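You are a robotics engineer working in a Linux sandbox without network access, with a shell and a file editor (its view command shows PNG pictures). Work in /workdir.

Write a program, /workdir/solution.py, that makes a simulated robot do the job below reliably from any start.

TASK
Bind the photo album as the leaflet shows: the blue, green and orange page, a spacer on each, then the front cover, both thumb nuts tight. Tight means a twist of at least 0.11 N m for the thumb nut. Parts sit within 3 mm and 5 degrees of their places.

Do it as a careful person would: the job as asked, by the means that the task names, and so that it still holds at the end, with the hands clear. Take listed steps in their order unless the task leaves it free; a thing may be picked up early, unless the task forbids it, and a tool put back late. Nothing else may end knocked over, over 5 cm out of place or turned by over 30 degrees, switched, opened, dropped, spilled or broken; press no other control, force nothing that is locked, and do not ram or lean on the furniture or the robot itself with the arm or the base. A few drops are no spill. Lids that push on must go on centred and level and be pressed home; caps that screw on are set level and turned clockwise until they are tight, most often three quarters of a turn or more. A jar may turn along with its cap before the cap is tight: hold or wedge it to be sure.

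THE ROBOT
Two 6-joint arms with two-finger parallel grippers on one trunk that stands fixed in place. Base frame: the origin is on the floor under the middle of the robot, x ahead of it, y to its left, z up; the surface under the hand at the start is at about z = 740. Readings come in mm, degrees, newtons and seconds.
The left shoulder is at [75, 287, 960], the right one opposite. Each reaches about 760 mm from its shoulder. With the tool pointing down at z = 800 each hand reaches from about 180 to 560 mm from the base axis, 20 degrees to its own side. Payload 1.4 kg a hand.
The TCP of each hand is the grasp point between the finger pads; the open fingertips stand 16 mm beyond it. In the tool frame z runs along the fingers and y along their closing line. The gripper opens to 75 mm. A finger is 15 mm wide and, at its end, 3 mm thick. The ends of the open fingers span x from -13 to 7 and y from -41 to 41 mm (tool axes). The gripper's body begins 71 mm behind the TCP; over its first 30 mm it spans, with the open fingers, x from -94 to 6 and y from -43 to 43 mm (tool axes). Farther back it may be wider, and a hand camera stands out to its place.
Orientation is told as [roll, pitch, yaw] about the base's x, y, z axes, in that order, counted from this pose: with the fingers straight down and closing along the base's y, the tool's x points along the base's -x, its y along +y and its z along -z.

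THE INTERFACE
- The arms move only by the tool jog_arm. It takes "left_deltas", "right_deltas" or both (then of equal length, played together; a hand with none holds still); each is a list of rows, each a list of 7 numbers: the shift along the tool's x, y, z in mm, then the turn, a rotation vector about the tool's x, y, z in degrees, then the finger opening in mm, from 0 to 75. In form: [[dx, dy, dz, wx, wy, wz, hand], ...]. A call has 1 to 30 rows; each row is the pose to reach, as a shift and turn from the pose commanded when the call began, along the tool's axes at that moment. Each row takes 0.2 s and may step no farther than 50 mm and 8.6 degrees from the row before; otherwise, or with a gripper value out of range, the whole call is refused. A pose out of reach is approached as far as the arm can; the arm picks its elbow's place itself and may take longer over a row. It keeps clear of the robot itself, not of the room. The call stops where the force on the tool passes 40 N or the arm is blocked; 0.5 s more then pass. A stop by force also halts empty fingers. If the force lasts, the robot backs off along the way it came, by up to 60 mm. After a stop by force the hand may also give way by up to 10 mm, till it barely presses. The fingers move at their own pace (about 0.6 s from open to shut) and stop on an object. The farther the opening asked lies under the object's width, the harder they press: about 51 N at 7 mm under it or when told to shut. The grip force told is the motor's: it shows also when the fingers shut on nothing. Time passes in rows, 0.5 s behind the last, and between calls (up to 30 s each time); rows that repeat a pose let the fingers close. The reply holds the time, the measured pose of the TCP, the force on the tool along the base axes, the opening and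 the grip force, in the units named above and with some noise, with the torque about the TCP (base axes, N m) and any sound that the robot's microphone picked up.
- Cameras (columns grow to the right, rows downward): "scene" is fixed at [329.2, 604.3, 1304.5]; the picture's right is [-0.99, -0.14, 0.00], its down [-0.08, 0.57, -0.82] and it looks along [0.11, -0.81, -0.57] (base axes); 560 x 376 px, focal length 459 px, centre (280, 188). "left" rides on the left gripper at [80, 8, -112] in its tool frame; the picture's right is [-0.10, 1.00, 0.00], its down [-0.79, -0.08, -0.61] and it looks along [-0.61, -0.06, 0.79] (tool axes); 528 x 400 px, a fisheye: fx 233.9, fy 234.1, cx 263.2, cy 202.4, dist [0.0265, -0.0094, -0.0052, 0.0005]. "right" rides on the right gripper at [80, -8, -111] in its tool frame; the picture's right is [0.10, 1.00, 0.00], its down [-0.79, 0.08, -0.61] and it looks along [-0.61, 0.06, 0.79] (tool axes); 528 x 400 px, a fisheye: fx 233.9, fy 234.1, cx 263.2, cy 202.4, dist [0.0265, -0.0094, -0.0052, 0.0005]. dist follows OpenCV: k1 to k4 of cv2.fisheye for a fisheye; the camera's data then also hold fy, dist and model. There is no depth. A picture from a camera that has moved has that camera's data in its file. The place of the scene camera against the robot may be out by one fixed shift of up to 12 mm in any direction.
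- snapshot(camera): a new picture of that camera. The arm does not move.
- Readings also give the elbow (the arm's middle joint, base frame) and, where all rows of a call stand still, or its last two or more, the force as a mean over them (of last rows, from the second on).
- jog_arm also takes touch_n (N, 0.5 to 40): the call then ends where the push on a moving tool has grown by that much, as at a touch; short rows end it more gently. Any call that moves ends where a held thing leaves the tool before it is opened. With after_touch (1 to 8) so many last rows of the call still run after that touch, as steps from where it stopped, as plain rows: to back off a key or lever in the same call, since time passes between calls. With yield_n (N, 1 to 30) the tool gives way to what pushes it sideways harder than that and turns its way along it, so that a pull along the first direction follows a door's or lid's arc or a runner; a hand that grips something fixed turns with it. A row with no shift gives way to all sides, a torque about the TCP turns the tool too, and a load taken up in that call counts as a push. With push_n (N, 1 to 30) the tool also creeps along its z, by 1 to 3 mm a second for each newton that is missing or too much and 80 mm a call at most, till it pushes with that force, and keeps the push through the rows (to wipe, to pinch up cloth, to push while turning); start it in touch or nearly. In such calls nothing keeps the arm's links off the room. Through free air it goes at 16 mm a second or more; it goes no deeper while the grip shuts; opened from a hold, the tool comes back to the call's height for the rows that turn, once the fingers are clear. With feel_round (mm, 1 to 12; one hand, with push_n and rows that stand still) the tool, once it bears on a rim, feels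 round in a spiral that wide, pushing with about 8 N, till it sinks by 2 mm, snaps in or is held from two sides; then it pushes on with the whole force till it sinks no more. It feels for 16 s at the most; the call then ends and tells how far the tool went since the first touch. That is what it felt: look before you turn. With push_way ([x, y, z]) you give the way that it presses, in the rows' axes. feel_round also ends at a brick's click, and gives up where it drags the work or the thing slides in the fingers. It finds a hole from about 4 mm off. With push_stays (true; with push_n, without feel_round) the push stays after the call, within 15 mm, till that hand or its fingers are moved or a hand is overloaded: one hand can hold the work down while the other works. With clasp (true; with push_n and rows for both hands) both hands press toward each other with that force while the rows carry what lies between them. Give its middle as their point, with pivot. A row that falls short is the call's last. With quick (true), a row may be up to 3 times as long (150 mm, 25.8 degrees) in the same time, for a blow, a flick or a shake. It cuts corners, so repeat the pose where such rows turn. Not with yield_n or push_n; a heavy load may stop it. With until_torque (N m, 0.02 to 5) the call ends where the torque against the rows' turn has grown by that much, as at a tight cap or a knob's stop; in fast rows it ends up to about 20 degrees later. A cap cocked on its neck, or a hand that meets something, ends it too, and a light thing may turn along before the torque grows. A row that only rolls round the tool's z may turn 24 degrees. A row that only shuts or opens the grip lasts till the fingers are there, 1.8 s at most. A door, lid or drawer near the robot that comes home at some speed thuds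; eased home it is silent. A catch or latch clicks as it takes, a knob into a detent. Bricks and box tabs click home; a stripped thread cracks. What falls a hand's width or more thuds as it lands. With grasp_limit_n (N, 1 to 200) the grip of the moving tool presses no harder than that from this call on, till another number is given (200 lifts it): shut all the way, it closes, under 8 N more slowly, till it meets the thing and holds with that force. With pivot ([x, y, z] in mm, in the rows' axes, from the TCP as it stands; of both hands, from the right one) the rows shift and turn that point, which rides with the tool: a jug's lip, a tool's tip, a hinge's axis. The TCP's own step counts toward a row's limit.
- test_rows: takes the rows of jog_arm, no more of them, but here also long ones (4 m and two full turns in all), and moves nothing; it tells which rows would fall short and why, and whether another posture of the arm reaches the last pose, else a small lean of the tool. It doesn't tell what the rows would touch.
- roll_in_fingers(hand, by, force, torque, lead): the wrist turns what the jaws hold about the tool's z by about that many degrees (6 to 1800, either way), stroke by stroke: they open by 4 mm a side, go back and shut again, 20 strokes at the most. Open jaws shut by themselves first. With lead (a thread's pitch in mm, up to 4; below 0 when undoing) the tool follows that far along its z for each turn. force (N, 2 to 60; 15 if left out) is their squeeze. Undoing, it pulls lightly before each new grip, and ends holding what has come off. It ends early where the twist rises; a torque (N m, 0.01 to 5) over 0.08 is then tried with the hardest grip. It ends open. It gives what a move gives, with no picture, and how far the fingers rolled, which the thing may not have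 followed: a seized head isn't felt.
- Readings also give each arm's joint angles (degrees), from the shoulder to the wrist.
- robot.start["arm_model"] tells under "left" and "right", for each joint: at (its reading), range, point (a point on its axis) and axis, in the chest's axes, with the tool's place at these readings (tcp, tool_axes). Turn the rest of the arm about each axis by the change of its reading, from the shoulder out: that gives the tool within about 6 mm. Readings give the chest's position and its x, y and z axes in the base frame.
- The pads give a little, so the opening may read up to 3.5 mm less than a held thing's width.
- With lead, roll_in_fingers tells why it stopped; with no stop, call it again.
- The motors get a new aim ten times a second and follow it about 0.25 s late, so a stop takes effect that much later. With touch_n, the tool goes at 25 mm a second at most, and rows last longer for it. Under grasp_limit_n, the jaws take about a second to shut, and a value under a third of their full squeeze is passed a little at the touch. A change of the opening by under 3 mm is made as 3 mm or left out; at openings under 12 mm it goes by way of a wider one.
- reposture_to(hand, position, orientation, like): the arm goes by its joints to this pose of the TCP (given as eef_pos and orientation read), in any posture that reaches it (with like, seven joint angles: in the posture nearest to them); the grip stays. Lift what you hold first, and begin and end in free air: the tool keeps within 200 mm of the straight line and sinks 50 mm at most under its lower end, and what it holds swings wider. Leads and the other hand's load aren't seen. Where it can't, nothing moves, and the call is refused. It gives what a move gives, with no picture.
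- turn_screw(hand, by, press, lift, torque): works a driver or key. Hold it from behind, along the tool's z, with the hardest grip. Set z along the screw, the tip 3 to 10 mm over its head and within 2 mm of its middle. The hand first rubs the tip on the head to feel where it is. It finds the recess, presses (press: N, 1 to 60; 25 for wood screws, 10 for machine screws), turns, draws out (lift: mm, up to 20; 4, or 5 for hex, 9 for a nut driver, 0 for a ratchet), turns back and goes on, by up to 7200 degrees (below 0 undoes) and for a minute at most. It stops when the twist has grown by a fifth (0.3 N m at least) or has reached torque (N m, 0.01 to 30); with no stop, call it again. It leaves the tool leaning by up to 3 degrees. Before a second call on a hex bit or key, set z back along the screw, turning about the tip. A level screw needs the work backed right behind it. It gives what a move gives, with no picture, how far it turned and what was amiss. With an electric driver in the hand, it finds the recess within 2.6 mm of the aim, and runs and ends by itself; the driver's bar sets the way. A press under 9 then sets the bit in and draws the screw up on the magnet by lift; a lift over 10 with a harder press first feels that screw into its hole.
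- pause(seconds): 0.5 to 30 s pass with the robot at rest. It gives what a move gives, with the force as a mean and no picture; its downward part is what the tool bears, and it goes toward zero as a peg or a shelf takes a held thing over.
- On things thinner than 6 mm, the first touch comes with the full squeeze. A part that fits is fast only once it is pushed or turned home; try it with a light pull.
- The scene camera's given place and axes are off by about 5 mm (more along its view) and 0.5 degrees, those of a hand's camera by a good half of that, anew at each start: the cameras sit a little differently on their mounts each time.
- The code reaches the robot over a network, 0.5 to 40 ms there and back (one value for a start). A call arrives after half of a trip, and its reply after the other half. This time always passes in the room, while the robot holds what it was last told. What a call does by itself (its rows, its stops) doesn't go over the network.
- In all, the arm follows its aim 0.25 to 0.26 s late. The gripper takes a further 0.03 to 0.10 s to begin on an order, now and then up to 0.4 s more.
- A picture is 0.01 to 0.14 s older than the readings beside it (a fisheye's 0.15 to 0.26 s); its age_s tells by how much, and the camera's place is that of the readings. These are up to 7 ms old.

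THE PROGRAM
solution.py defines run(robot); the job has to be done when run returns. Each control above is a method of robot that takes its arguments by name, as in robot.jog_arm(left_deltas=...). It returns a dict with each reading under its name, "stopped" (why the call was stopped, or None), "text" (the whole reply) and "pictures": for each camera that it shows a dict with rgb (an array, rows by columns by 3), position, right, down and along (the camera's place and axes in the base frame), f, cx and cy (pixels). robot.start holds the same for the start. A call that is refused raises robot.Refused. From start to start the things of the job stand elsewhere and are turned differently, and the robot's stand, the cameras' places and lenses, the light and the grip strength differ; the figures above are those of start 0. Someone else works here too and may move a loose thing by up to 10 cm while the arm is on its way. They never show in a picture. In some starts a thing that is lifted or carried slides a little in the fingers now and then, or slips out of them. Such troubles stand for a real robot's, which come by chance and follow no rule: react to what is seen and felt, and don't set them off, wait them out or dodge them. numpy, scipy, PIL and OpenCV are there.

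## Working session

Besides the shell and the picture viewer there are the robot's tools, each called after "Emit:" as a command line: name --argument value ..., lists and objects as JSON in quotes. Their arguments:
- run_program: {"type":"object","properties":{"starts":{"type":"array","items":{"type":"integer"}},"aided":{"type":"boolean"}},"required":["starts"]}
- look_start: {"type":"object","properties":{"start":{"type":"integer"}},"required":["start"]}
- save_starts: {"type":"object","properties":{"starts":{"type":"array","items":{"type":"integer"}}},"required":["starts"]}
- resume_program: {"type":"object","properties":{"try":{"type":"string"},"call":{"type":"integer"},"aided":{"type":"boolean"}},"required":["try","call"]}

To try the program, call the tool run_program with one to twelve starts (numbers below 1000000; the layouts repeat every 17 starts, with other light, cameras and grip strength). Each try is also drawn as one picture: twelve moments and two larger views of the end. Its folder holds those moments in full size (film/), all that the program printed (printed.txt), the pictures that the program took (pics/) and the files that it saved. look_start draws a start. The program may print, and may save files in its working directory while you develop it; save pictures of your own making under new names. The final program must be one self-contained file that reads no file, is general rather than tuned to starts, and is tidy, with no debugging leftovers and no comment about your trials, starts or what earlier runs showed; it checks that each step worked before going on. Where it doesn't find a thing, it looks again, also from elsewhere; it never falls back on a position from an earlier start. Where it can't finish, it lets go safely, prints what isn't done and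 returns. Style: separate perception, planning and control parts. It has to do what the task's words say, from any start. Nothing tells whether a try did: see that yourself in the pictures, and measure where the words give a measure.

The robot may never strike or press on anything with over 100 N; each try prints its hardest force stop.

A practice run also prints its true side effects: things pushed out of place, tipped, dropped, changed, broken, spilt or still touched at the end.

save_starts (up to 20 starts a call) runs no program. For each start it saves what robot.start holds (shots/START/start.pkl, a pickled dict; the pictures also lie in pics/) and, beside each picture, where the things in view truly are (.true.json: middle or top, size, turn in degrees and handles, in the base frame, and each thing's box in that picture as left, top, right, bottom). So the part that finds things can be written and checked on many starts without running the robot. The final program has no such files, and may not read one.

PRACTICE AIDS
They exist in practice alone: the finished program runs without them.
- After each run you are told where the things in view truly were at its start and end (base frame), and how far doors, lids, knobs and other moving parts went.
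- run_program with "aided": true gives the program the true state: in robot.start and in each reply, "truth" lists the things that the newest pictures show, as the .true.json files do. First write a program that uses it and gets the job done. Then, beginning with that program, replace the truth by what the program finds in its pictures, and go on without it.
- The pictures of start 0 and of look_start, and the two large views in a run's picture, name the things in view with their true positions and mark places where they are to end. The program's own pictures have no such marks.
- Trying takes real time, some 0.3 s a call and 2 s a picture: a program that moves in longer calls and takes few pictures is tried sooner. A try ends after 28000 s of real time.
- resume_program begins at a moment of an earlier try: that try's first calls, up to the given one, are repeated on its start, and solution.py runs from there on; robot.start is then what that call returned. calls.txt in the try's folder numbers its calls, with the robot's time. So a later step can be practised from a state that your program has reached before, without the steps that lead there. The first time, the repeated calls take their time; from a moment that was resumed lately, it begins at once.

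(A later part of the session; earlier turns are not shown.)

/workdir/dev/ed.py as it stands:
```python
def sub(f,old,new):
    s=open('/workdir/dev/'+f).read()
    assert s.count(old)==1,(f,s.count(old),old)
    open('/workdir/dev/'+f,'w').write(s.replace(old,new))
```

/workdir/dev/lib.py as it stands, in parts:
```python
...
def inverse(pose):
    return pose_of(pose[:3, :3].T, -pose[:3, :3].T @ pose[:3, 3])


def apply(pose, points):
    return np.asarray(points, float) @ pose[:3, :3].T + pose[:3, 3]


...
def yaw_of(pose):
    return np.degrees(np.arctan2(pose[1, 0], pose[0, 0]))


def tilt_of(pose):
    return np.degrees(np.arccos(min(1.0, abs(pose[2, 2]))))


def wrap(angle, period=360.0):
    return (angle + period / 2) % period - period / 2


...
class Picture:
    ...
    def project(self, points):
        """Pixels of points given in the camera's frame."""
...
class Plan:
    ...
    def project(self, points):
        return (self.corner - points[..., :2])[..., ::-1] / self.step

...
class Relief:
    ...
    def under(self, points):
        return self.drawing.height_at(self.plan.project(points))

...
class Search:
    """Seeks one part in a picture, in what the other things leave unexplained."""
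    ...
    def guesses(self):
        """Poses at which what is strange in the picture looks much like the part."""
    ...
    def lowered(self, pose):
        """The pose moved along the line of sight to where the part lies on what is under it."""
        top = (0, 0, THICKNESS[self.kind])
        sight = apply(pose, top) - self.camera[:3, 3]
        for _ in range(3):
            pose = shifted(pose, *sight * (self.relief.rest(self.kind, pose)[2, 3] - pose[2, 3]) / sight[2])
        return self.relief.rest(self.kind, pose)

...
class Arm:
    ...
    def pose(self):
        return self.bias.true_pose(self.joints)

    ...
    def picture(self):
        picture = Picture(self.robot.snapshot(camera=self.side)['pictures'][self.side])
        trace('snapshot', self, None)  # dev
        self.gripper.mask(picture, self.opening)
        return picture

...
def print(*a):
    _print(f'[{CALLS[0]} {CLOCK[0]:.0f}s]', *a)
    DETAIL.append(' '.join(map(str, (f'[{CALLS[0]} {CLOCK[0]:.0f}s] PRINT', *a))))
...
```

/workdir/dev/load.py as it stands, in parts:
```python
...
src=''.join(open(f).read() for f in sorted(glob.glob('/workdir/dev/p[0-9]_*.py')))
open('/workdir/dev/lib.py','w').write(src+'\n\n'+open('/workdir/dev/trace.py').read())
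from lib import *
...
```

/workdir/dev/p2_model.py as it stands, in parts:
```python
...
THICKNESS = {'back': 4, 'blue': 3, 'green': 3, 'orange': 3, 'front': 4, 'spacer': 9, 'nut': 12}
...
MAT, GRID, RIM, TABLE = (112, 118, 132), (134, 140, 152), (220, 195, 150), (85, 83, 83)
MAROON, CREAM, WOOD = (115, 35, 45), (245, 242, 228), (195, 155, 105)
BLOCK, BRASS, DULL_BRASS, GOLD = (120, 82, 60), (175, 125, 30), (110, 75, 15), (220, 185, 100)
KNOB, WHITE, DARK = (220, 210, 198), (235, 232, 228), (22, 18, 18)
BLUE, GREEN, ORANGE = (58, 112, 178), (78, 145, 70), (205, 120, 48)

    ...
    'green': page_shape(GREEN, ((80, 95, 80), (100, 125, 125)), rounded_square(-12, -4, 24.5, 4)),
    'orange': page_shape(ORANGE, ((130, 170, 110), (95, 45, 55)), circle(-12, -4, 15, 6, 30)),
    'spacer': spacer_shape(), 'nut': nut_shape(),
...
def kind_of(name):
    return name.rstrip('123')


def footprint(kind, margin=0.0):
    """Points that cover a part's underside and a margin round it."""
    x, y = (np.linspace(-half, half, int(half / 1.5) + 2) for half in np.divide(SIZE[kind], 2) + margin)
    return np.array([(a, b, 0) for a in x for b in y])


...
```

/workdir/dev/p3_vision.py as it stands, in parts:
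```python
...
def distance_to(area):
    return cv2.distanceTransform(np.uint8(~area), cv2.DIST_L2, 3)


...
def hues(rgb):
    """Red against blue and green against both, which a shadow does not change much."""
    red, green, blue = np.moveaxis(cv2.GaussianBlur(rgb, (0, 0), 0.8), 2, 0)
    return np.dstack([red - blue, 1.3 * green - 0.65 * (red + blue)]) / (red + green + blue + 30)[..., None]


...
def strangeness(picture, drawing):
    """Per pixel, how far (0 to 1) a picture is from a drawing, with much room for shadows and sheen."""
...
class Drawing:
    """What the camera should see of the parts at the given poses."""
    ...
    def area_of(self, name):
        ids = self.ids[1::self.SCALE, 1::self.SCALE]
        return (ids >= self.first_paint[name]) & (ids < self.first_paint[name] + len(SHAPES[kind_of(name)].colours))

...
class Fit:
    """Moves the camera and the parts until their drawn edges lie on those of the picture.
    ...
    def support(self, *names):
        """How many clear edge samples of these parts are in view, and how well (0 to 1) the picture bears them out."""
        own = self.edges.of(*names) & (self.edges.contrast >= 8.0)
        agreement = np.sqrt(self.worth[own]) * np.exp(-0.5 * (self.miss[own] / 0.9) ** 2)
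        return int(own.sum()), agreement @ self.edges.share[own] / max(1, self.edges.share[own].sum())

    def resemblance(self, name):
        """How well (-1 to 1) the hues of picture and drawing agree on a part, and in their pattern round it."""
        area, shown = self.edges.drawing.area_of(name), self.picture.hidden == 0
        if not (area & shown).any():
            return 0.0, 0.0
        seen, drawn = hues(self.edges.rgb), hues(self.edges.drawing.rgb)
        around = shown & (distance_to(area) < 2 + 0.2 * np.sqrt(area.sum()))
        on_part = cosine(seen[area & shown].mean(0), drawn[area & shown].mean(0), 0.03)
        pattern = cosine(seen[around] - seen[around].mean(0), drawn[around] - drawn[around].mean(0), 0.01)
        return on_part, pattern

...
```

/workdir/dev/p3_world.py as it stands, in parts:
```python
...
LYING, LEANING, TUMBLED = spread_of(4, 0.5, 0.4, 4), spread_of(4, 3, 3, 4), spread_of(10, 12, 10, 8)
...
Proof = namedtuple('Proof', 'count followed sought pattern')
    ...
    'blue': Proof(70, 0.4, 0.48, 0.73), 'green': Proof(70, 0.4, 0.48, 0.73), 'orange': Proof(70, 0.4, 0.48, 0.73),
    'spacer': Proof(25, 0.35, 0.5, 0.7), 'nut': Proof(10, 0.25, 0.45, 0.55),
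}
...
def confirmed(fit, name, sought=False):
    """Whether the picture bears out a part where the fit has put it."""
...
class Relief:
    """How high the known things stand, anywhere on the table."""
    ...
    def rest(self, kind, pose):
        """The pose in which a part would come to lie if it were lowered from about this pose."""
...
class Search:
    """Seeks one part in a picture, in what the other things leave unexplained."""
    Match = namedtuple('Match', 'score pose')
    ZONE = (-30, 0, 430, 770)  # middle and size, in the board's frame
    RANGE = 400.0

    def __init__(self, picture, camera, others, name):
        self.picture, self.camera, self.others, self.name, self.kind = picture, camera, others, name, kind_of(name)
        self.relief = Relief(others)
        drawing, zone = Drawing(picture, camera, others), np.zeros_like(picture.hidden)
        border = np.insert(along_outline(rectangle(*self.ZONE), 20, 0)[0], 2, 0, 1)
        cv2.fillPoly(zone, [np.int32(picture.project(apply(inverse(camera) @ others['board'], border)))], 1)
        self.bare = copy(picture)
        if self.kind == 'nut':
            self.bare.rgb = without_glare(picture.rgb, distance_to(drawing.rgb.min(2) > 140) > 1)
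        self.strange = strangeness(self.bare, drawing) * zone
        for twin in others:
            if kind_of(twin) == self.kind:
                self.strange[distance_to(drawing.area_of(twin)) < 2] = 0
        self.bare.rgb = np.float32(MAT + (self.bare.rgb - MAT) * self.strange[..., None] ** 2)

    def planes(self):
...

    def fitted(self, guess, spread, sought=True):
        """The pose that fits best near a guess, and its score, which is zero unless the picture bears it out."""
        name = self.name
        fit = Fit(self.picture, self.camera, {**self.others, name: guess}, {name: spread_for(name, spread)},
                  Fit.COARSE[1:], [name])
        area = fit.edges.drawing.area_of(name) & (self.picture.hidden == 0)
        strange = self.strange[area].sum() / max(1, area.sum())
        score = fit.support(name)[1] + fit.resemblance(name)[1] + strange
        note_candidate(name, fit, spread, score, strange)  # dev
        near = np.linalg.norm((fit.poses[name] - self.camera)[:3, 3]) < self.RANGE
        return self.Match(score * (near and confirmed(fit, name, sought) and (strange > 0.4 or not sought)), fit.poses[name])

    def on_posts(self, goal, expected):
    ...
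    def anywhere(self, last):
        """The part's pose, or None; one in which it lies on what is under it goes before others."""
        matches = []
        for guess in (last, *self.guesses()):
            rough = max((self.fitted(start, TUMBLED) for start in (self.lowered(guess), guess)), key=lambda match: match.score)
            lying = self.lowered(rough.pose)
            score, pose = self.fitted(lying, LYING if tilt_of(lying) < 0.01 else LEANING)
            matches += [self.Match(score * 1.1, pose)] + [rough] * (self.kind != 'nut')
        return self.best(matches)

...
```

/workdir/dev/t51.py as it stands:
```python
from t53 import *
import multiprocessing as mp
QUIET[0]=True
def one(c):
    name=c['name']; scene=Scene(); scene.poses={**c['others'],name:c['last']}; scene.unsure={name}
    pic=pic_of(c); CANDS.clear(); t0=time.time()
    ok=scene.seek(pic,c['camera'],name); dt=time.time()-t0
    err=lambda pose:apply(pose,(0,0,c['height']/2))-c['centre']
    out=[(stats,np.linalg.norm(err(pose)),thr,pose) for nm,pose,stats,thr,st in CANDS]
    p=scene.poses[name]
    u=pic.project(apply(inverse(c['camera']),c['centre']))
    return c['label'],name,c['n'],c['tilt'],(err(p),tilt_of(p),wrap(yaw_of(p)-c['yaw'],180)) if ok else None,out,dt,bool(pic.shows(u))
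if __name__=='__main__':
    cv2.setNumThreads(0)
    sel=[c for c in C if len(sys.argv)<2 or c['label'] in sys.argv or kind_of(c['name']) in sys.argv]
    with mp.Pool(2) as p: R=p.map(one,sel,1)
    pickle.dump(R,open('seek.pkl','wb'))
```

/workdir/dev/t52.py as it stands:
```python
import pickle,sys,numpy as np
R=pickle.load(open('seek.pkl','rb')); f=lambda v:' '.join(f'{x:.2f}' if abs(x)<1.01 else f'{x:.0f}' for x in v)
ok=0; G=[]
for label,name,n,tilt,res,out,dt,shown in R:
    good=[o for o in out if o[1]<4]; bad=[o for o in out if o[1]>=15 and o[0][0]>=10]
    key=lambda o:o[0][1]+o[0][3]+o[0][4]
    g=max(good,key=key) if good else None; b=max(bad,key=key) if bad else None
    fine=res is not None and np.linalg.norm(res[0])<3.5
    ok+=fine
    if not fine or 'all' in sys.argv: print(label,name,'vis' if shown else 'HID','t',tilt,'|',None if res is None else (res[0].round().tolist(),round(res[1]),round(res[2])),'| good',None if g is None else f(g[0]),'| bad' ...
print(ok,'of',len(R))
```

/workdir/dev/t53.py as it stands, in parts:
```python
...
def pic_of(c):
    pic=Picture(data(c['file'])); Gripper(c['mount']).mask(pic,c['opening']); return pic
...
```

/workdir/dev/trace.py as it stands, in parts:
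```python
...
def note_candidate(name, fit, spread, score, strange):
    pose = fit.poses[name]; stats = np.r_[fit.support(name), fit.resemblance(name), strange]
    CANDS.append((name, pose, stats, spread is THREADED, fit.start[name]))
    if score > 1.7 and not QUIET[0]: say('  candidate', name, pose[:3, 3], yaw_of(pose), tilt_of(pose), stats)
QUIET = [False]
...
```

```bash
cd /workdir/dev; export OMP_NUM_THREADS=1 OPENBLAS_NUM_THREADS=1; python - <<'E'
from ed import sub
sub('p3_vision.py','''    def resemblance(self, name):
        """How well (-1 to 1) the hues of picture and drawing agree on a part, and in their pattern round it."""''','''    def resemblance(self, name, drawing=None):
        """How well (-1 to 1) the hues of the picture agree with those drawn on a part, and in their pattern round it."""''')
sub('p3_vision.py',"hues(self.edges.drawing.rgb)","hues((drawing or self.edges.drawing).rgb)")
sub('p3_world.py','''        self.relief = Relief(others)
        drawing, zone = Drawing(picture, camera, others), np.zeros_like(picture.hidden)
''','''        self.relief, self.without_part = Relief(others), Drawing(picture, camera, others)
        zone = np.zeros_like(picture.hidden)
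''')
sub('p3_world.py','''distance_to(drawing.rgb.min(2) > 140) > 1)
        self.strange = strangeness(self.bare, drawing) * zone
        for twin in others:
            if kind_of(twin) == self.kind:
                self.strange[distance_to(drawing.area_of(twin)) < 2] = 0
        self.bare.rgb = np.float32(MAT + (self.bare.rgb - MAT) * self.strange[..., None] ** 2)
''','''distance_to(self.without_part.rgb.min(2) > 140) > 1)
        strange = strangeness(self.bare, self.without_part) * zone
        for twin in others:
            if kind_of(twin) == self.kind:
                strange[distance_to(self.without_part.area_of(twin)) < 2] = 0
        self.bare.rgb = np.float32(MAT + (self.bare.rgb - MAT) * strange[..., None] ** 2)
''')
sub('p3_world.py','''        area = fit.edges.drawing.area_of(name) & (self.picture.hidden == 0)
        strange = self.strange[area].sum() / max(1, area.sum())
        score = fit.support(name)[1] + fit.resemblance(name)[1] + strange
        note_candidate(name, fit, spread, score, strange)  # dev
        near = np.linalg.norm((fit.poses[name] - self.camera)[:3, 3]) < self.RANGE
        return self.Match(score * (near and confirmed(fit, name, sought) and (strange > 0.4 or not sought)), fit.poses[name])
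''','''        pose, pattern = fit.poses[name], fit.resemblance(name)[1]
        gain = pattern - fit.resemblance(name, self.without_part)[1]
        note_candidate(name, fit, spread, fit.support(name)[1] + pattern, gain)  # dev
        near = np.linalg.norm((pose - self.camera)[:3, 3]) < self.RANGE
        sunk = spread is TUMBLED and pose[2, 3] < self.relief.rest(self.kind, pose)[2, 3] - 8
        valid = near and not sunk and confirmed(fit, name, sought) and (gain > self.LEAST_GAIN or not sought)
        return self.Match(valid * (fit.support(name)[1] + pattern), pose)
''')
sub('p3_world.py','''    RANGE = 400.0
''','''    RANGE = 400.0
    LEAST_GAIN = 0.05  # by which a drawing with the part has to be more like the picture than one without it
''')
sub('p3_world.py',"'spacer': Proof(25, 0.35, 0.5, 0.7)","'spacer': Proof(25, 0.35, 0.46, 0.68)")
sub('trace.py',"score > 1.7","score > 1.15")
E
python t51.py > /dev/null; python t52.py | cut -c1-150 | tail -25
```

```text
105/88 spacer2 HID t 0 | ([5.0, 44.0, 1.0], 0, -17) | good None | bad ('100 0.76 0.94 0.93 0.91', 45) 9s
105/111 blue vis t 22 | ([-12.0, 1.0, 14.0], 26, 1) | good 145 0.66 0.90 0.83 0.56 | bad ('149 0.55 0.89 0.82 0.54', 18) 11s
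105/114 blue HID t 22 | ([-10.0, 2.0, 13.0], 22, 0) | good 138 0.72 0.95 0.87 0.56 | bad ('148 0.54 0.95 0.88 0.58', 16) 11s
109/62 nut1 vis t 180 | ([-4.0, 1.0, 0.0], 0, 27) | good 35 0.67 0.97 0.91 0.39 | bad ('36 0.46 0.95 0.70 0.69', 125) 5s
109/65 nut1 vis t 180 | ([-5.0, 1.0, 0.0], 0, 27) | good None | bad ('48 0.28 0.97 0.78 0.78', 349) 5s
109/68 nut1 vis t 180 | ([-3.0, 2.0, 0.0], 0, 27) | good None | bad ('38 0.52 0.92 0.88 0.29', 128) 5s
110/131 orange vis t 25 | None | good None | bad ('62 0.18 0.97 0.67 0.43', 19) 9s
2/51 nut1 HID t 180 | None | good 9 0.59 0.96 0.79 0.80 | bad ('11 0.70 0.95 0.64 1', 182) 5s
21207/187 orange vis t 33 | ([-1.0, -6.0, 6.0], 31, 1) | good None | bad ('213 0.34 0.96 0.75 0.39', 19) 10s
21216/221 spacer3 vis t 13 | None | good 104 0.17 0.94 0.60 -0.04 | bad ('51 0.54 0.89 0.71 -0.15', 200) 8s
21216/223 spacer3 vis t 13 | None | good None | bad ('106 0.47 0.88 0.64 -0.18', 215) 8s
21216/225 spacer3 vis t 13 | None | good 61 0.15 0.95 0.47 -0.09 | bad ('106 0.45 0.87 0.58 -0.18', 201) 8s
21216/228 spacer3 vis t 13 | None | good None | bad ('11 0.38 0.94 0.84 0.09', 71) 8s
21216/230 spacer3 vis t 13 | None | good None | bad ('23 0.82 0.90 0.94 0.01', 75) 8s
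21216/232 spacer3 vis t 13 | None | good None | bad ('48 0.43 0.90 0.77 -0.10', 156) 8s
21216/234 spacer3 vis t 13 | None | good None | bad ('71 0.44 0.96 0.81 -0.08', 52) 8s
128 of 144
```

```bash
cd /workdir/dev; export OMP_NUM_THREADS=1 OPENBLAS_NUM_THREADS=1; python - <<'E'
import pickle,numpy as np
np.set_printoptions(precision=2,suppress=True,linewidth=170)
R={r[0]:r for r in pickle.load(open('seek.pkl','rb'))}
for l in ('105/111','105/114'):
    for o in sorted(R[l][5],key=lambda o:-(o[0][1]+o[0][3]))[:5]: print(l,o[0],round(o[1],1),o[3][:3,3])
E
LAB=$(python -c "
import pickle; print(*[c['label'] for c in pickle.load(open('drops.pkl','rb')) if c['name']=='spacer3'])")
for W in "175, 135, 92" "160, 120, 80"; do sed -i "s/^MAROON, CREAM, WOOD = \(.*\), ([0-9, ]*)$/MAROON, CREAM, WOOD = \1, ($W)/" p2_model.py; grep '^MAROON' p2_model.py; python t68.py | grep 'spacer\|room' | cut -c8-; python t51.py $LAB; python t52.py | cut -c1-150; done
```

```text
105/111 [145.     0.66   0.9    0.83   0.56] 1.1 [426.71  91.69 779.92]
105/111 [149.     0.55   0.89   0.82   0.54] 18.3 [415.55  93.19 793.09]
105/111 [133.     0.45   0.9    0.84   0.56] 12.0 [419.73  96.79 786.73]
105/111 [145.     0.4    0.88   0.78   0.51] 12.2 [419.14  95.48 786.61]
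105/111 [162.     0.36   0.89   0.8    0.52] 28.0 [407.98 101.11 797.36]
105/114 [138.     0.72   0.95   0.87   0.56] 0.7 [427.31  91.24 779.14]
105/114 [148.     0.54   0.95   0.88   0.58] 16.4 [416.95  93.66 792.01]
105/114 [151.     0.43   0.94   0.71   0.45] 27.2 [443.43  87.13 757.15]
105/114 [171.     0.38   0.93   0.71   0.45] 9.6 [428.23  98.34 783.13]
105/114 [164.     0.29   0.94   0.77   0.52] 14.7 [416.04  93.57 789.53]
MAROON, CREAM, WOOD = (115, 35, 45), (245, 242, 228), (175, 135, 92)
room    703 support [0.49 0.56 0.62] hue [0. 0. 0.] pattern [0. 0. 0.] off [0.15 0.69 1.49] weak 2 far 6
spacer  259 support [0.42 0.55 0.7 ] hue [0.92 0.94 0.95] pattern [0.77 0.87 0.92] off [0.23 0.76 2.5 ] weak 3 far 11
21216/221 spacer3 vis t 13 | None | good None | bad ('51 0.54 0.91 0.73 -0.11', 201) 8s
21216/223 spacer3 vis t 13 | None | good None | bad ('106 0.46 0.90 0.66 -0.15', 215) 8s
21216/225 spacer3 vis t 13 | None | good 63 0.20 0.96 0.38 -0.00 | bad ('106 0.37 0.84 0.71 -0.15', 121) 8s
21216/228 spacer3 vis t 13 | None | good None | bad ('13 0.40 0.94 0.85 0.10', 71) 8s
21216/230 spacer3 vis t 13 | None | good None | bad ('15 0.78 0.90 0.94 0.01', 76) 8s
21216/232 spacer3 vis t 13 | None | good None | bad ('43 0.42 0.97 0.80 -0.09', 72) 7s
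21216/234 spacer3 vis t 13 | None | good 69 0.33 0.96 0.64 0.02 | bad ('26 0.49 0.96 0.85 -0.05', 72) 8s
14 of 21
MAROON, CREAM, WOOD = (115, 35, 45), (245, 242, 228), (160, 120, 80)
room    703 support [0.49 0.56 0.62] hue [0. 0. 0.] pattern [0. 0. 0.] off [0.16 0.67 1.48] weak 2 far 5
spacer  259 support [0.43 0.53 0.68] hue [0.92 0.94 0.96] pattern [0.78 0.87 0.93] off [0.24 0.76 2.52] weak 3 far 11
21216/221 spacer3 vis t 13 | None | good None | bad ('51 0.54 0.92 0.74 -0.09', 201) 7s
21216/223 spacer3 vis t 13 | None | good None | bad ('103 0.36 0.86 0.71 -0.14', 122) 8s
21216/225 spacer3 vis t 13 | None | good 58 0.17 0.96 0.50 -0.06 | bad ('106 0.42 0.84 0.71 -0.15', 118) 8s
21216/228 spacer3 vis t 13 | None | good None | bad ('11 0.58 0.80 0.74 -0.08', 61) 8s
21216/230 spacer3 vis t 13 | None | good None | bad ('10 0.76 0.92 0.94 0.02', 76) 8s
21216/232 spacer3 vis t 13 | None | good None | bad ('44 0.40 0.97 0.82 -0.07', 72) 8s
21216/234 spacer3 vis t 13 | None | good 70 0.31 0.96 0.65 0.02 | bad ('26 0.45 0.97 0.86 -0.04', 72) 8s
14 of 21
```

```bash
cd /workdir/dev; export OMP_NUM_THREADS=1 OPENBLAS_NUM_THREADS=1; cp old/v21/p2_model.py .; python - <<'E'
from ed import sub
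sub('p3_world.py','''        sunk = spread is TUMBLED and pose[2, 3] < self.relief.rest(self.kind, pose)[2, 3] - 8
''','''        underside = apply(pose, footprint(self.kind))
        sunk = np.mean(self.relief.under(underside) > underside[:, 2] + 8) > 0.25
''')
E
cat > t70.py <<'E'
from t53 import *
import lib, multiprocessing as mp
def one(c):
    pic=pic_of(c); s=Search(pic,c['camera'],c['others'],c['name']); out=[]
    for k,g in enumerate(s.guesses()):
        top=apply(g,(0,0,THICKNESS[s.kind])); u=pic.project(apply(inverse(c['camera']),[top,c['centre']+(0,0,c['height']/2)]))
        if np.linalg.norm(u[0]-u[1])<12 and abs(wrap(yaw_of(g)-c['yaw'],180))<20:
            low=s.lowered(g); out.append((k,round(float(np.linalg.norm(u[0]-u[1]))),round(tilt_of(low)),(apply(low,(0,0,4.5))-c['centre']).round().astype(int).tolist()))
    return c['label'],out
if __name__=='__main__':
    cv2.setNumThreads(0)
    for r in mp.Pool(2).map(one,[c for c in C if c['label'][:7] in('21216/2','21218/2') and c['name']=='spacer3'],1): print(*r)
E
python t70.py | cut -c8-; sed -i 's/(205, 120, 48)/(203, 138, 68)/; s/(195, 155, 105)/(180, 142, 98)/; s/((130, 170, 110), (95, 45, 55))/((140, 170, 130), (125, 90, 95))/' p2_model.py;  python t70.py | cut -c8-; python t68.py | grep 'spacer\|room\|orange' | cut -c8-; python t51.py 105/111 105/114 $(python -c "
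import pickle; print(*[c['label'] for c in pickle.load(open('drops.pkl','rb')) if c['name'] in ('spacer3','orange')])"); python t52.py | cut -c1-150
```

```text
21216/209 [(1, 1, 10, [1, -1, 0]), (2, 5, 10, [1, -6, 0]), (3, 6, 10, [15, 0, -2]), (4, 8, 0, [-15, -4, 0]), (7, 9, 0, [-16, 0, 0])]
21216/221 [(5, 7, 0, [-12, -2, 0]), (8, 5, 0, [-3, -6, 0])]
21216/223 [(3, 11, 10, [19, -2, -3])]
21216/225 [(2, 8, 10, [16, -2, -2]), (5, 2, 10, [4, 1, 0]), (7, 2, 0, [-2, 6, 0]), (8, 6, 10, [8, 1, -1]), (9, 5, 0, [-7, 3, 0])]
21216/228 []
21216/230 [(6, 10, 12, [7, -7, -1]), (7, 5, 0, [-7, -4, 0])]
21216/232 [(9, 6, 0, [-8, -4, 0])]
21216/234 [(3, 5, 0, [-6, -2, 0]), (5, 9, 12, [7, -7, -1]), (6, 5, 0, [-7, -4, 0])]
21218/201 [(0, 3, 0, [-6, -1, 1]), (1, 9, 10, [10, -2, 0]), (2, 10, 0, [-16, -1, 1]), (3, 1, 10, [0, 3, 1]), (4, 3, 0, [-4, 1, 1]), (7, 12, 10, [17, -4, -2]), (8, 1, 10, [2, 3, 1]), (9, 3, 10, [4, 0, 0])]
21216/209 [(0, 6, 10, [15, 1, -2]), (1, 1, 10, [1, 1, 0]), (2, 7, 0, [-15, -1, 0]), (4, 3, 0, [-1, -4, 0]), (5, 9, 10, [22, 4, -3]), (6, 9, 0, [-16, 0, 0]), (7, 11, 10, [25, 1, -4]), (9, 3, 10, [8, 5, -1])]
21216/221 [(1, 9, 0, [-15, 0, 0]), (2, 4, 0, [-6, -4, 0]), (3, 3, 0, [-5, -1, 0]), (4, 5, 0, [-7, 1, 0]), (6, 4, 9, [3, -5, 0]), (9, 7, 0, [-13, -3, 0])]
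21216/223 []
21216/225 [(3, 2, 0, [-2, 3, 0]), (4, 3, 10, [3, 5, 0]), (8, 4, 0, [-6, 4, 0])]
21216/228 []
21216/230 [(0, 7, 0, [-9, -1, 0]), (1, 5, 0, [-9, -2, 0]), (2, 10, 12, [7, -7, -1]), (3, 3, 9, [2, -3, 0]), (4, 10, 9, [14, -4, -2]), (6, 4, 10, [2, 0, 0]), (9, 4, 0, [-7, -2, 0])]
21216/232 [(8, 5, 0, [-7, -4, 0]), (9, 9, 12, [6, -7, -1])]
21216/234 [(0, 5, 0, [-9, -2, 0]), (1, 2, 0, [-2, -2, 0]), (2, 10, 0, [-12, -1, 0]), (3, 9, 12, [7, -7, -1]), (4, 8, 9, [12, -3, -2]), (5, 4, 10, [2, 0, 0]), (8, 3, 0, [-7, 0, 0])]
21218/201 [(0, 5, 0, [-10, 2, 1]), (1, 10, 0, [-13, 4, 1]), (2, 2, 0, [-2, 6, 1]), (5, 11, 10, [12, 0, -1]), (6, 4, 10, [2, 4, 1])]
orange  73 support [0.51 0.68 0.73] hue [0.95 0.96 0.97] pattern [0.81 0.88 0.91] off [0.05 0.16 1.25] weak 1 far 1
room    703 support [0.5  0.56 0.63] hue [0. 0. 0.] pattern [0. 0. 0.] off [0.15 0.7  1.45] weak 2 far 6
spacer  259 support [0.43 0.56 0.71] hue [0.92 0.94 0.95] pattern [0.79 0.87 0.92] off [0.23 0.74 2.49] weak 2 far 10
110/128 orange vis t 25 | None | good None | bad ('158 0.27 0.96 0.73 0.35', 44) 11s
110/131 orange vis t 25 | None | good None | bad ('61 0.20 0.96 0.62 0.33', 21) 11s
19170/188 orange HID t 33 | None | good None | bad ('209 0.42 0.96 0.72 0.37', 16) 12s
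21207/187 orange vis t 33 | ([-2.0, -6.0, 7.0], 31, 1) | good None | bad ('213 0.32 0.96 0.73 0.37', 20) 12s
21216/221 spacer3 vis t 13 | None | good 75 0.23 0.95 0.71 0.07 | bad ('42 0.46 0.96 0.80 -0.10', 71) 9s
21216/223 spacer3 vis t 13 | None | good None | bad ('106 0.45 0.89 0.63 -0.17', 214) 9s
21216/225 spacer3 vis t 13 | None | good 51 0.54 0.95 0.60 0.12 | bad ('106 0.48 0.89 0.67 -0.15', 215) 9s
21216/228 spacer3 vis t 13 | None | good None | bad ('49 0.30 0.96 0.85 -0.04', 73) 9s
21216/230 spacer3 vis t 13 | ([-10.0, -2.0, 13.0], 16, 0) | good 82 0.39 0.95 0.77 0.09 | bad ('23 0.55 0.96 0.89 -0.02', 72) 9s
21216/232 spacer3 vis t 13 | None | good 84 0.44 0.95 0.82 0.09 | bad ('43 0.40 0.96 0.85 -0.05', 72) 9s
21216/234 spacer3 vis t 13 | None | good 61 0.34 0.95 0.74 0.04 | bad ('85 0.45 0.95 0.79 0.09', 17) 9s
24 of 35
```

```bash
cd /workdir/dev; export OMP_NUM_THREADS=1 OPENBLAS_NUM_THREADS=1; cp p2_model.py /tmp/p2_mid.py; cp old/v21/p2_model.py .; python - <<'E'
from ed import sub
sub('p3_world.py','''            lying = self.lowered(rough.pose)
            score, pose = self.fitted(lying, LYING if tilt_of(lying) < 0.01 else LEANING)
            matches += [self.Match(score * 1.1, pose)] + [rough] * (self.kind != 'nut')
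''','''            matches += [rough] * (self.kind != 'nut')
            for lying, levels in ((self.lowered(guess), Fit.COARSE[2:]), (self.lowered(rough.pose), Fit.COARSE[1:])):
                score, pose = self.fitted(lying, LYING if tilt_of(lying) < 0.01 else LEANING, levels=levels)
                matches.append(self.Match(score * 1.1, pose))
''')
sub('p3_world.py',"def fitted(self, guess, spread, sought=True):","def fitted(self, guess, spread, sought=True, levels=Fit.COARSE[1:]):")
sub('p3_world.py',"                  Fit.COARSE[1:], [name])","                  levels, [name])")
E
LAB=$(python -c "
import pickle; print(*[c['label'] for c in pickle.load(open('drops.pkl','rb')) if c['name']=='spacer3' and c['label'][:3]=='212' or c['name']=='orange' and c['tilt']>5])"); python t51.py 105/111 105/114 $LAB; python t52.py | cut -c1-150; cp /tmp/p2_mid.py p2_model.py; python t51.py 105/111 105/114 $LAB; python t52.py | cut -c1-150
```

```text
110/131 orange vis t 25 | None | good None | bad ('62 0.18 0.97 0.67 0.43', 19) 11s
21207/187 orange vis t 33 | ([-1.0, -6.0, 6.0], 31, 1) | good None | bad ('213 0.34 0.96 0.75 0.39', 19) 13s
21216/221 spacer3 vis t 13 | None | good 104 0.17 0.94 0.60 -0.04 | bad ('51 0.54 0.89 0.71 -0.15', 200) 10s
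21216/223 spacer3 vis t 13 | None | good None | bad ('106 0.47 0.88 0.64 -0.18', 215) 10s
21216/225 spacer3 vis t 13 | None | good 60 0.15 0.95 0.48 -0.08 | bad ('106 0.45 0.87 0.58 -0.18', 201) 10s
21216/228 spacer3 vis t 13 | None | good None | bad ('11 0.38 0.94 0.84 0.09', 71) 11s
21216/230 spacer3 vis t 13 | None | good None | bad ('23 0.82 0.90 0.94 0.01', 75) 10s
21216/232 spacer3 vis t 13 | None | good None | bad ('48 0.43 0.90 0.77 -0.10', 156) 10s
21216/234 spacer3 vis t 13 | None | good None | bad ('71 0.44 0.96 0.81 -0.08', 52) 9s
8 of 17
110/128 orange vis t 25 | None | good None | bad ('158 0.27 0.96 0.73 0.35', 44) 11s
110/131 orange vis t 25 | None | good None | bad ('61 0.20 0.96 0.62 0.33', 21) 10s
19170/188 orange HID t 33 | None | good None | bad ('209 0.42 0.96 0.72 0.37', 16) 12s
21207/187 orange vis t 33 | ([-2.0, -6.0, 7.0], 31, 1) | good None | bad ('213 0.32 0.96 0.73 0.37', 20) 11s
21216/221 spacer3 vis t 13 | None | good 75 0.23 0.95 0.71 0.07 | bad ('42 0.46 0.96 0.80 -0.10', 71) 9s
21216/223 spacer3 vis t 13 | None | good None | bad ('106 0.45 0.89 0.63 -0.17', 214) 9s
21216/225 spacer3 vis t 13 | None | good 51 0.54 0.95 0.60 0.12 | bad ('106 0.48 0.89 0.67 -0.15', 215) 9s
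21216/228 spacer3 vis t 13 | None | good None | bad ('49 0.30 0.96 0.85 -0.04', 73) 10s
21216/230 spacer3 vis t 13 | ([-10.0, -2.0, 13.0], 16, 0) | good 82 0.39 0.95 0.77 0.09 | bad ('23 0.55 0.96 0.89 -0.02', 72) 10s
21216/232 spacer3 vis t 13 | None | good 84 0.44 0.95 0.82 0.09 | bad ('43 0.40 0.96 0.85 -0.05', 72) 10s
21216/234 spacer3 vis t 13 | None | good 61 0.34 0.95 0.74 0.04 | bad ('85 0.45 0.95 0.79 0.09', 17) 10s
6 of 17
```

```bash
cd /workdir/dev && ls && diff old/v21/p3_world.py p3_world.py; diff old/v21/p3_vision.py p3_vision.py; diff old/v21/p2_model.py p2_model.py; for f in p1_geom p4_kin p5_plan p6_arm p7_job; do diff -q old/v21/$f.py $f.py; done; cat build.py
```

```text
D.pkl
G.pkl
ana.py
ba.py
bench.pkl
bench.py
body.pkl
build.py
cmp20.py
detail.txt
drops.pkl
drops_old.pkl
ed.py
explore1.py
explore2.py
explore3.py
fing.py
fing2.py
fr.pkl
gain.pkl
geo0.py
lib.py
load.py
main.py
mkbench.py
mkdrops.py
mkdrops2.py
mont.py
o1.txt
o2.txt
old
p1_geom.py
p2_model.py
p3_vision.py
p3_world.py
p4_kin.py
p5_plan.py
p6_arm.py
p7_job.py
plans_v19.txt
see.py
seek.pkl
seek_base.pkl
seek_v22a.pkl
sumr.sh
t1.py
t10.py
t11.py
t12.py
t13.py
t14.py
t15.py
t16.py
t2.py
t20.py
t21.py
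t22.py
t23.py
t24.py
t25.py
t26.py
t27.py
t28.py
t29.py
t3.py
t30.py
t31.py
t32.py
t33.py
t34.py
t35.py
t36.py
t37.py
t38.py
t39.py
t4.py
t40.py
t41.py
t42.py
t43.py
t44.py
t45.py
t46.py
t47.py
t48.py
t49.py
t5.py
t50.py
t51.py
t52.py
t53.py
t54.py
t55.py
t56.py
t57.py
t58.py
t59.py
t6.py
t60.py
t61.py
t62.py
t63.py
t64.py
t65.py
t66.py
t67.py
t68.py
t69.py
t7.py
t70.py
t71.py
t72.py
t73.py
t74.py
t8.py
t9.py
trace.py
x1.py
x10.py
x2.py
x3.py
x4.py
x5.py
x6.py
x7.py
x8.py
x9.py
xlib.py
xlib2.py
20c20
<     'spacer': Proof(25, 0.35, 0.5, 0.7), 'nut': Proof(10, 0.25, 0.45, 0.55),
---
>     'spacer': Proof(25, 0.35, 0.46, 0.68), 'nut': Proof(10, 0.25, 0.45, 0.55),
80a81
>     LEAST_GAIN = 0.05  # by which a drawing with the part has to be more like the picture than one without it
84,85c85,86
<         self.relief = Relief(others)
<         drawing, zone = Drawing(picture, camera, others), np.zeros_like(picture.hidden)
---
>         self.relief, self.without_part = Relief(others), Drawing(picture, camera, others)
>         zone = np.zeros_like(picture.hidden)
90,91c91,92
<             self.bare.rgb = without_glare(picture.rgb, distance_to(drawing.rgb.min(2) > 140) > 1)
<         self.strange = strangeness(self.bare, drawing) * zone
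---
>             self.bare.rgb = without_glare(picture.rgb, distance_to(self.without_part.rgb.min(2) > 140) > 1)
>         strange = strangeness(self.bare, self.without_part) * zone
94,95c95,96
<                 self.strange[distance_to(drawing.area_of(twin)) < 2] = 0
<         self.bare.rgb = np.float32(MAT + (self.bare.rgb - MAT) * self.strange[..., None] ** 2)
---
>                 strange[distance_to(self.without_part.area_of(twin)) < 2] = 0
>         self.bare.rgb = np.float32(MAT + (self.bare.rgb - MAT) * strange[..., None] ** 2)
125c126
<     def fitted(self, guess, spread, sought=True):
---
>     def fitted(self, guess, spread, sought=True, levels=Fit.COARSE[1:]):
129,135c130,138
<                   Fit.COARSE[1:], [name])
<         area = fit.edges.drawing.area_of(name) & (self.picture.hidden == 0)
<         strange = self.strange[area].sum() / max(1, area.sum())
<         score = fit.support(name)[1] + fit.resemblance(name)[1] + strange
<         note_candidate(name, fit, spread, score, strange)  # dev
<         near = np.linalg.norm((fit.poses[name] - self.camera)[:3, 3]) < self.RANGE
<         return self.Match(score * (near and confirmed(fit, name, sought) and (strange > 0.4 or not sought)), fit.poses[name])
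---
>                   levels, [name])
>         pose, pattern = fit.poses[name], fit.resemblance(name)[1]
>         gain = pattern - fit.resemblance(name, self.without_part)[1]
>         note_candidate(name, fit, spread, fit.support(name)[1] + pattern, gain)  # dev
>         near = np.linalg.norm((pose - self.camera)[:3, 3]) < self.RANGE
>         underside = apply(pose, footprint(self.kind))
>         sunk = np.mean(self.relief.under(underside) > underside[:, 2] + 8) > 0.25
>         valid = near and not sunk and confirmed(fit, name, sought) and (gain > self.LEAST_GAIN or not sought)
>         return self.Match(valid * (fit.support(name)[1] + pattern), pose)
148,150c151,154
<             lying = self.lowered(rough.pose)
<             score, pose = self.fitted(lying, LYING if tilt_of(lying) < 0.01 else LEANING)
<             matches += [self.Match(score * 1.1, pose)] + [rough] * (self.kind != 'nut')
---
>             matches += [rough] * (self.kind != 'nut')
>             for lying, levels in ((self.lowered(guess), Fit.COARSE[2:]), (self.lowered(rough.pose), Fit.COARSE[1:])):
>                 score, pose = self.fitted(lying, LYING if tilt_of(lying) < 0.01 else LEANING, levels=levels)
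>                 matches.append(self.Match(score * 1.1, pose))
273,274c273,274
<     def resemblance(self, name):
<         """How well (-1 to 1) the hues of picture and drawing agree on a part, and in their pattern round it."""
---
>     def resemblance(self, name, drawing=None):
>         """How well (-1 to 1) the hues of the picture agree with those drawn on a part, and in their pattern round it."""
278c278
<         seen, drawn = hues(self.edges.rgb), hues(self.edges.drawing.rgb)
---
>         seen, drawn = hues(self.edges.rgb), hues((drawing or self.edges.drawing).rgb)
17c17
< MAROON, CREAM, WOOD = (115, 35, 45), (245, 242, 228), (195, 155, 105)
---
> MAROON, CREAM, WOOD = (115, 35, 45), (245, 242, 228), (180, 142, 98)
20c20
< BLUE, GREEN, ORANGE = (58, 112, 178), (78, 145, 70), (205, 120, 48)
---
> BLUE, GREEN, ORANGE = (58, 112, 178), (78, 145, 70), (203, 138, 68)
186c186
<     'orange': page_shape(ORANGE, ((130, 170, 110), (95, 45, 55)), circle(-12, -4, 15, 6, 30)),
---
>     'orange': page_shape(ORANGE, ((140, 170, 130), (125, 90, 95)), circle(-12, -4, 15, 6, 30)),
import glob,sys,re
# build.py [main file]  -> dev build ; build.py final -> tidy build
src=''.join(open(f).read() for f in sorted(glob.glob('/workdir/dev/p[0-9]_*.py')))
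if sys.argv[1]=='final':
    src=''.join(l for l in src.splitlines(True) if not l.rstrip().endswith('# dev'))
else:
    src+='\n\n'+open('/workdir/dev/trace.py').read()+'\n\n'+open('/workdir/dev/'+sys.argv[1]).read()
compile(src,'s','exec')
open('/workdir/solution.py','w').write(src)
```

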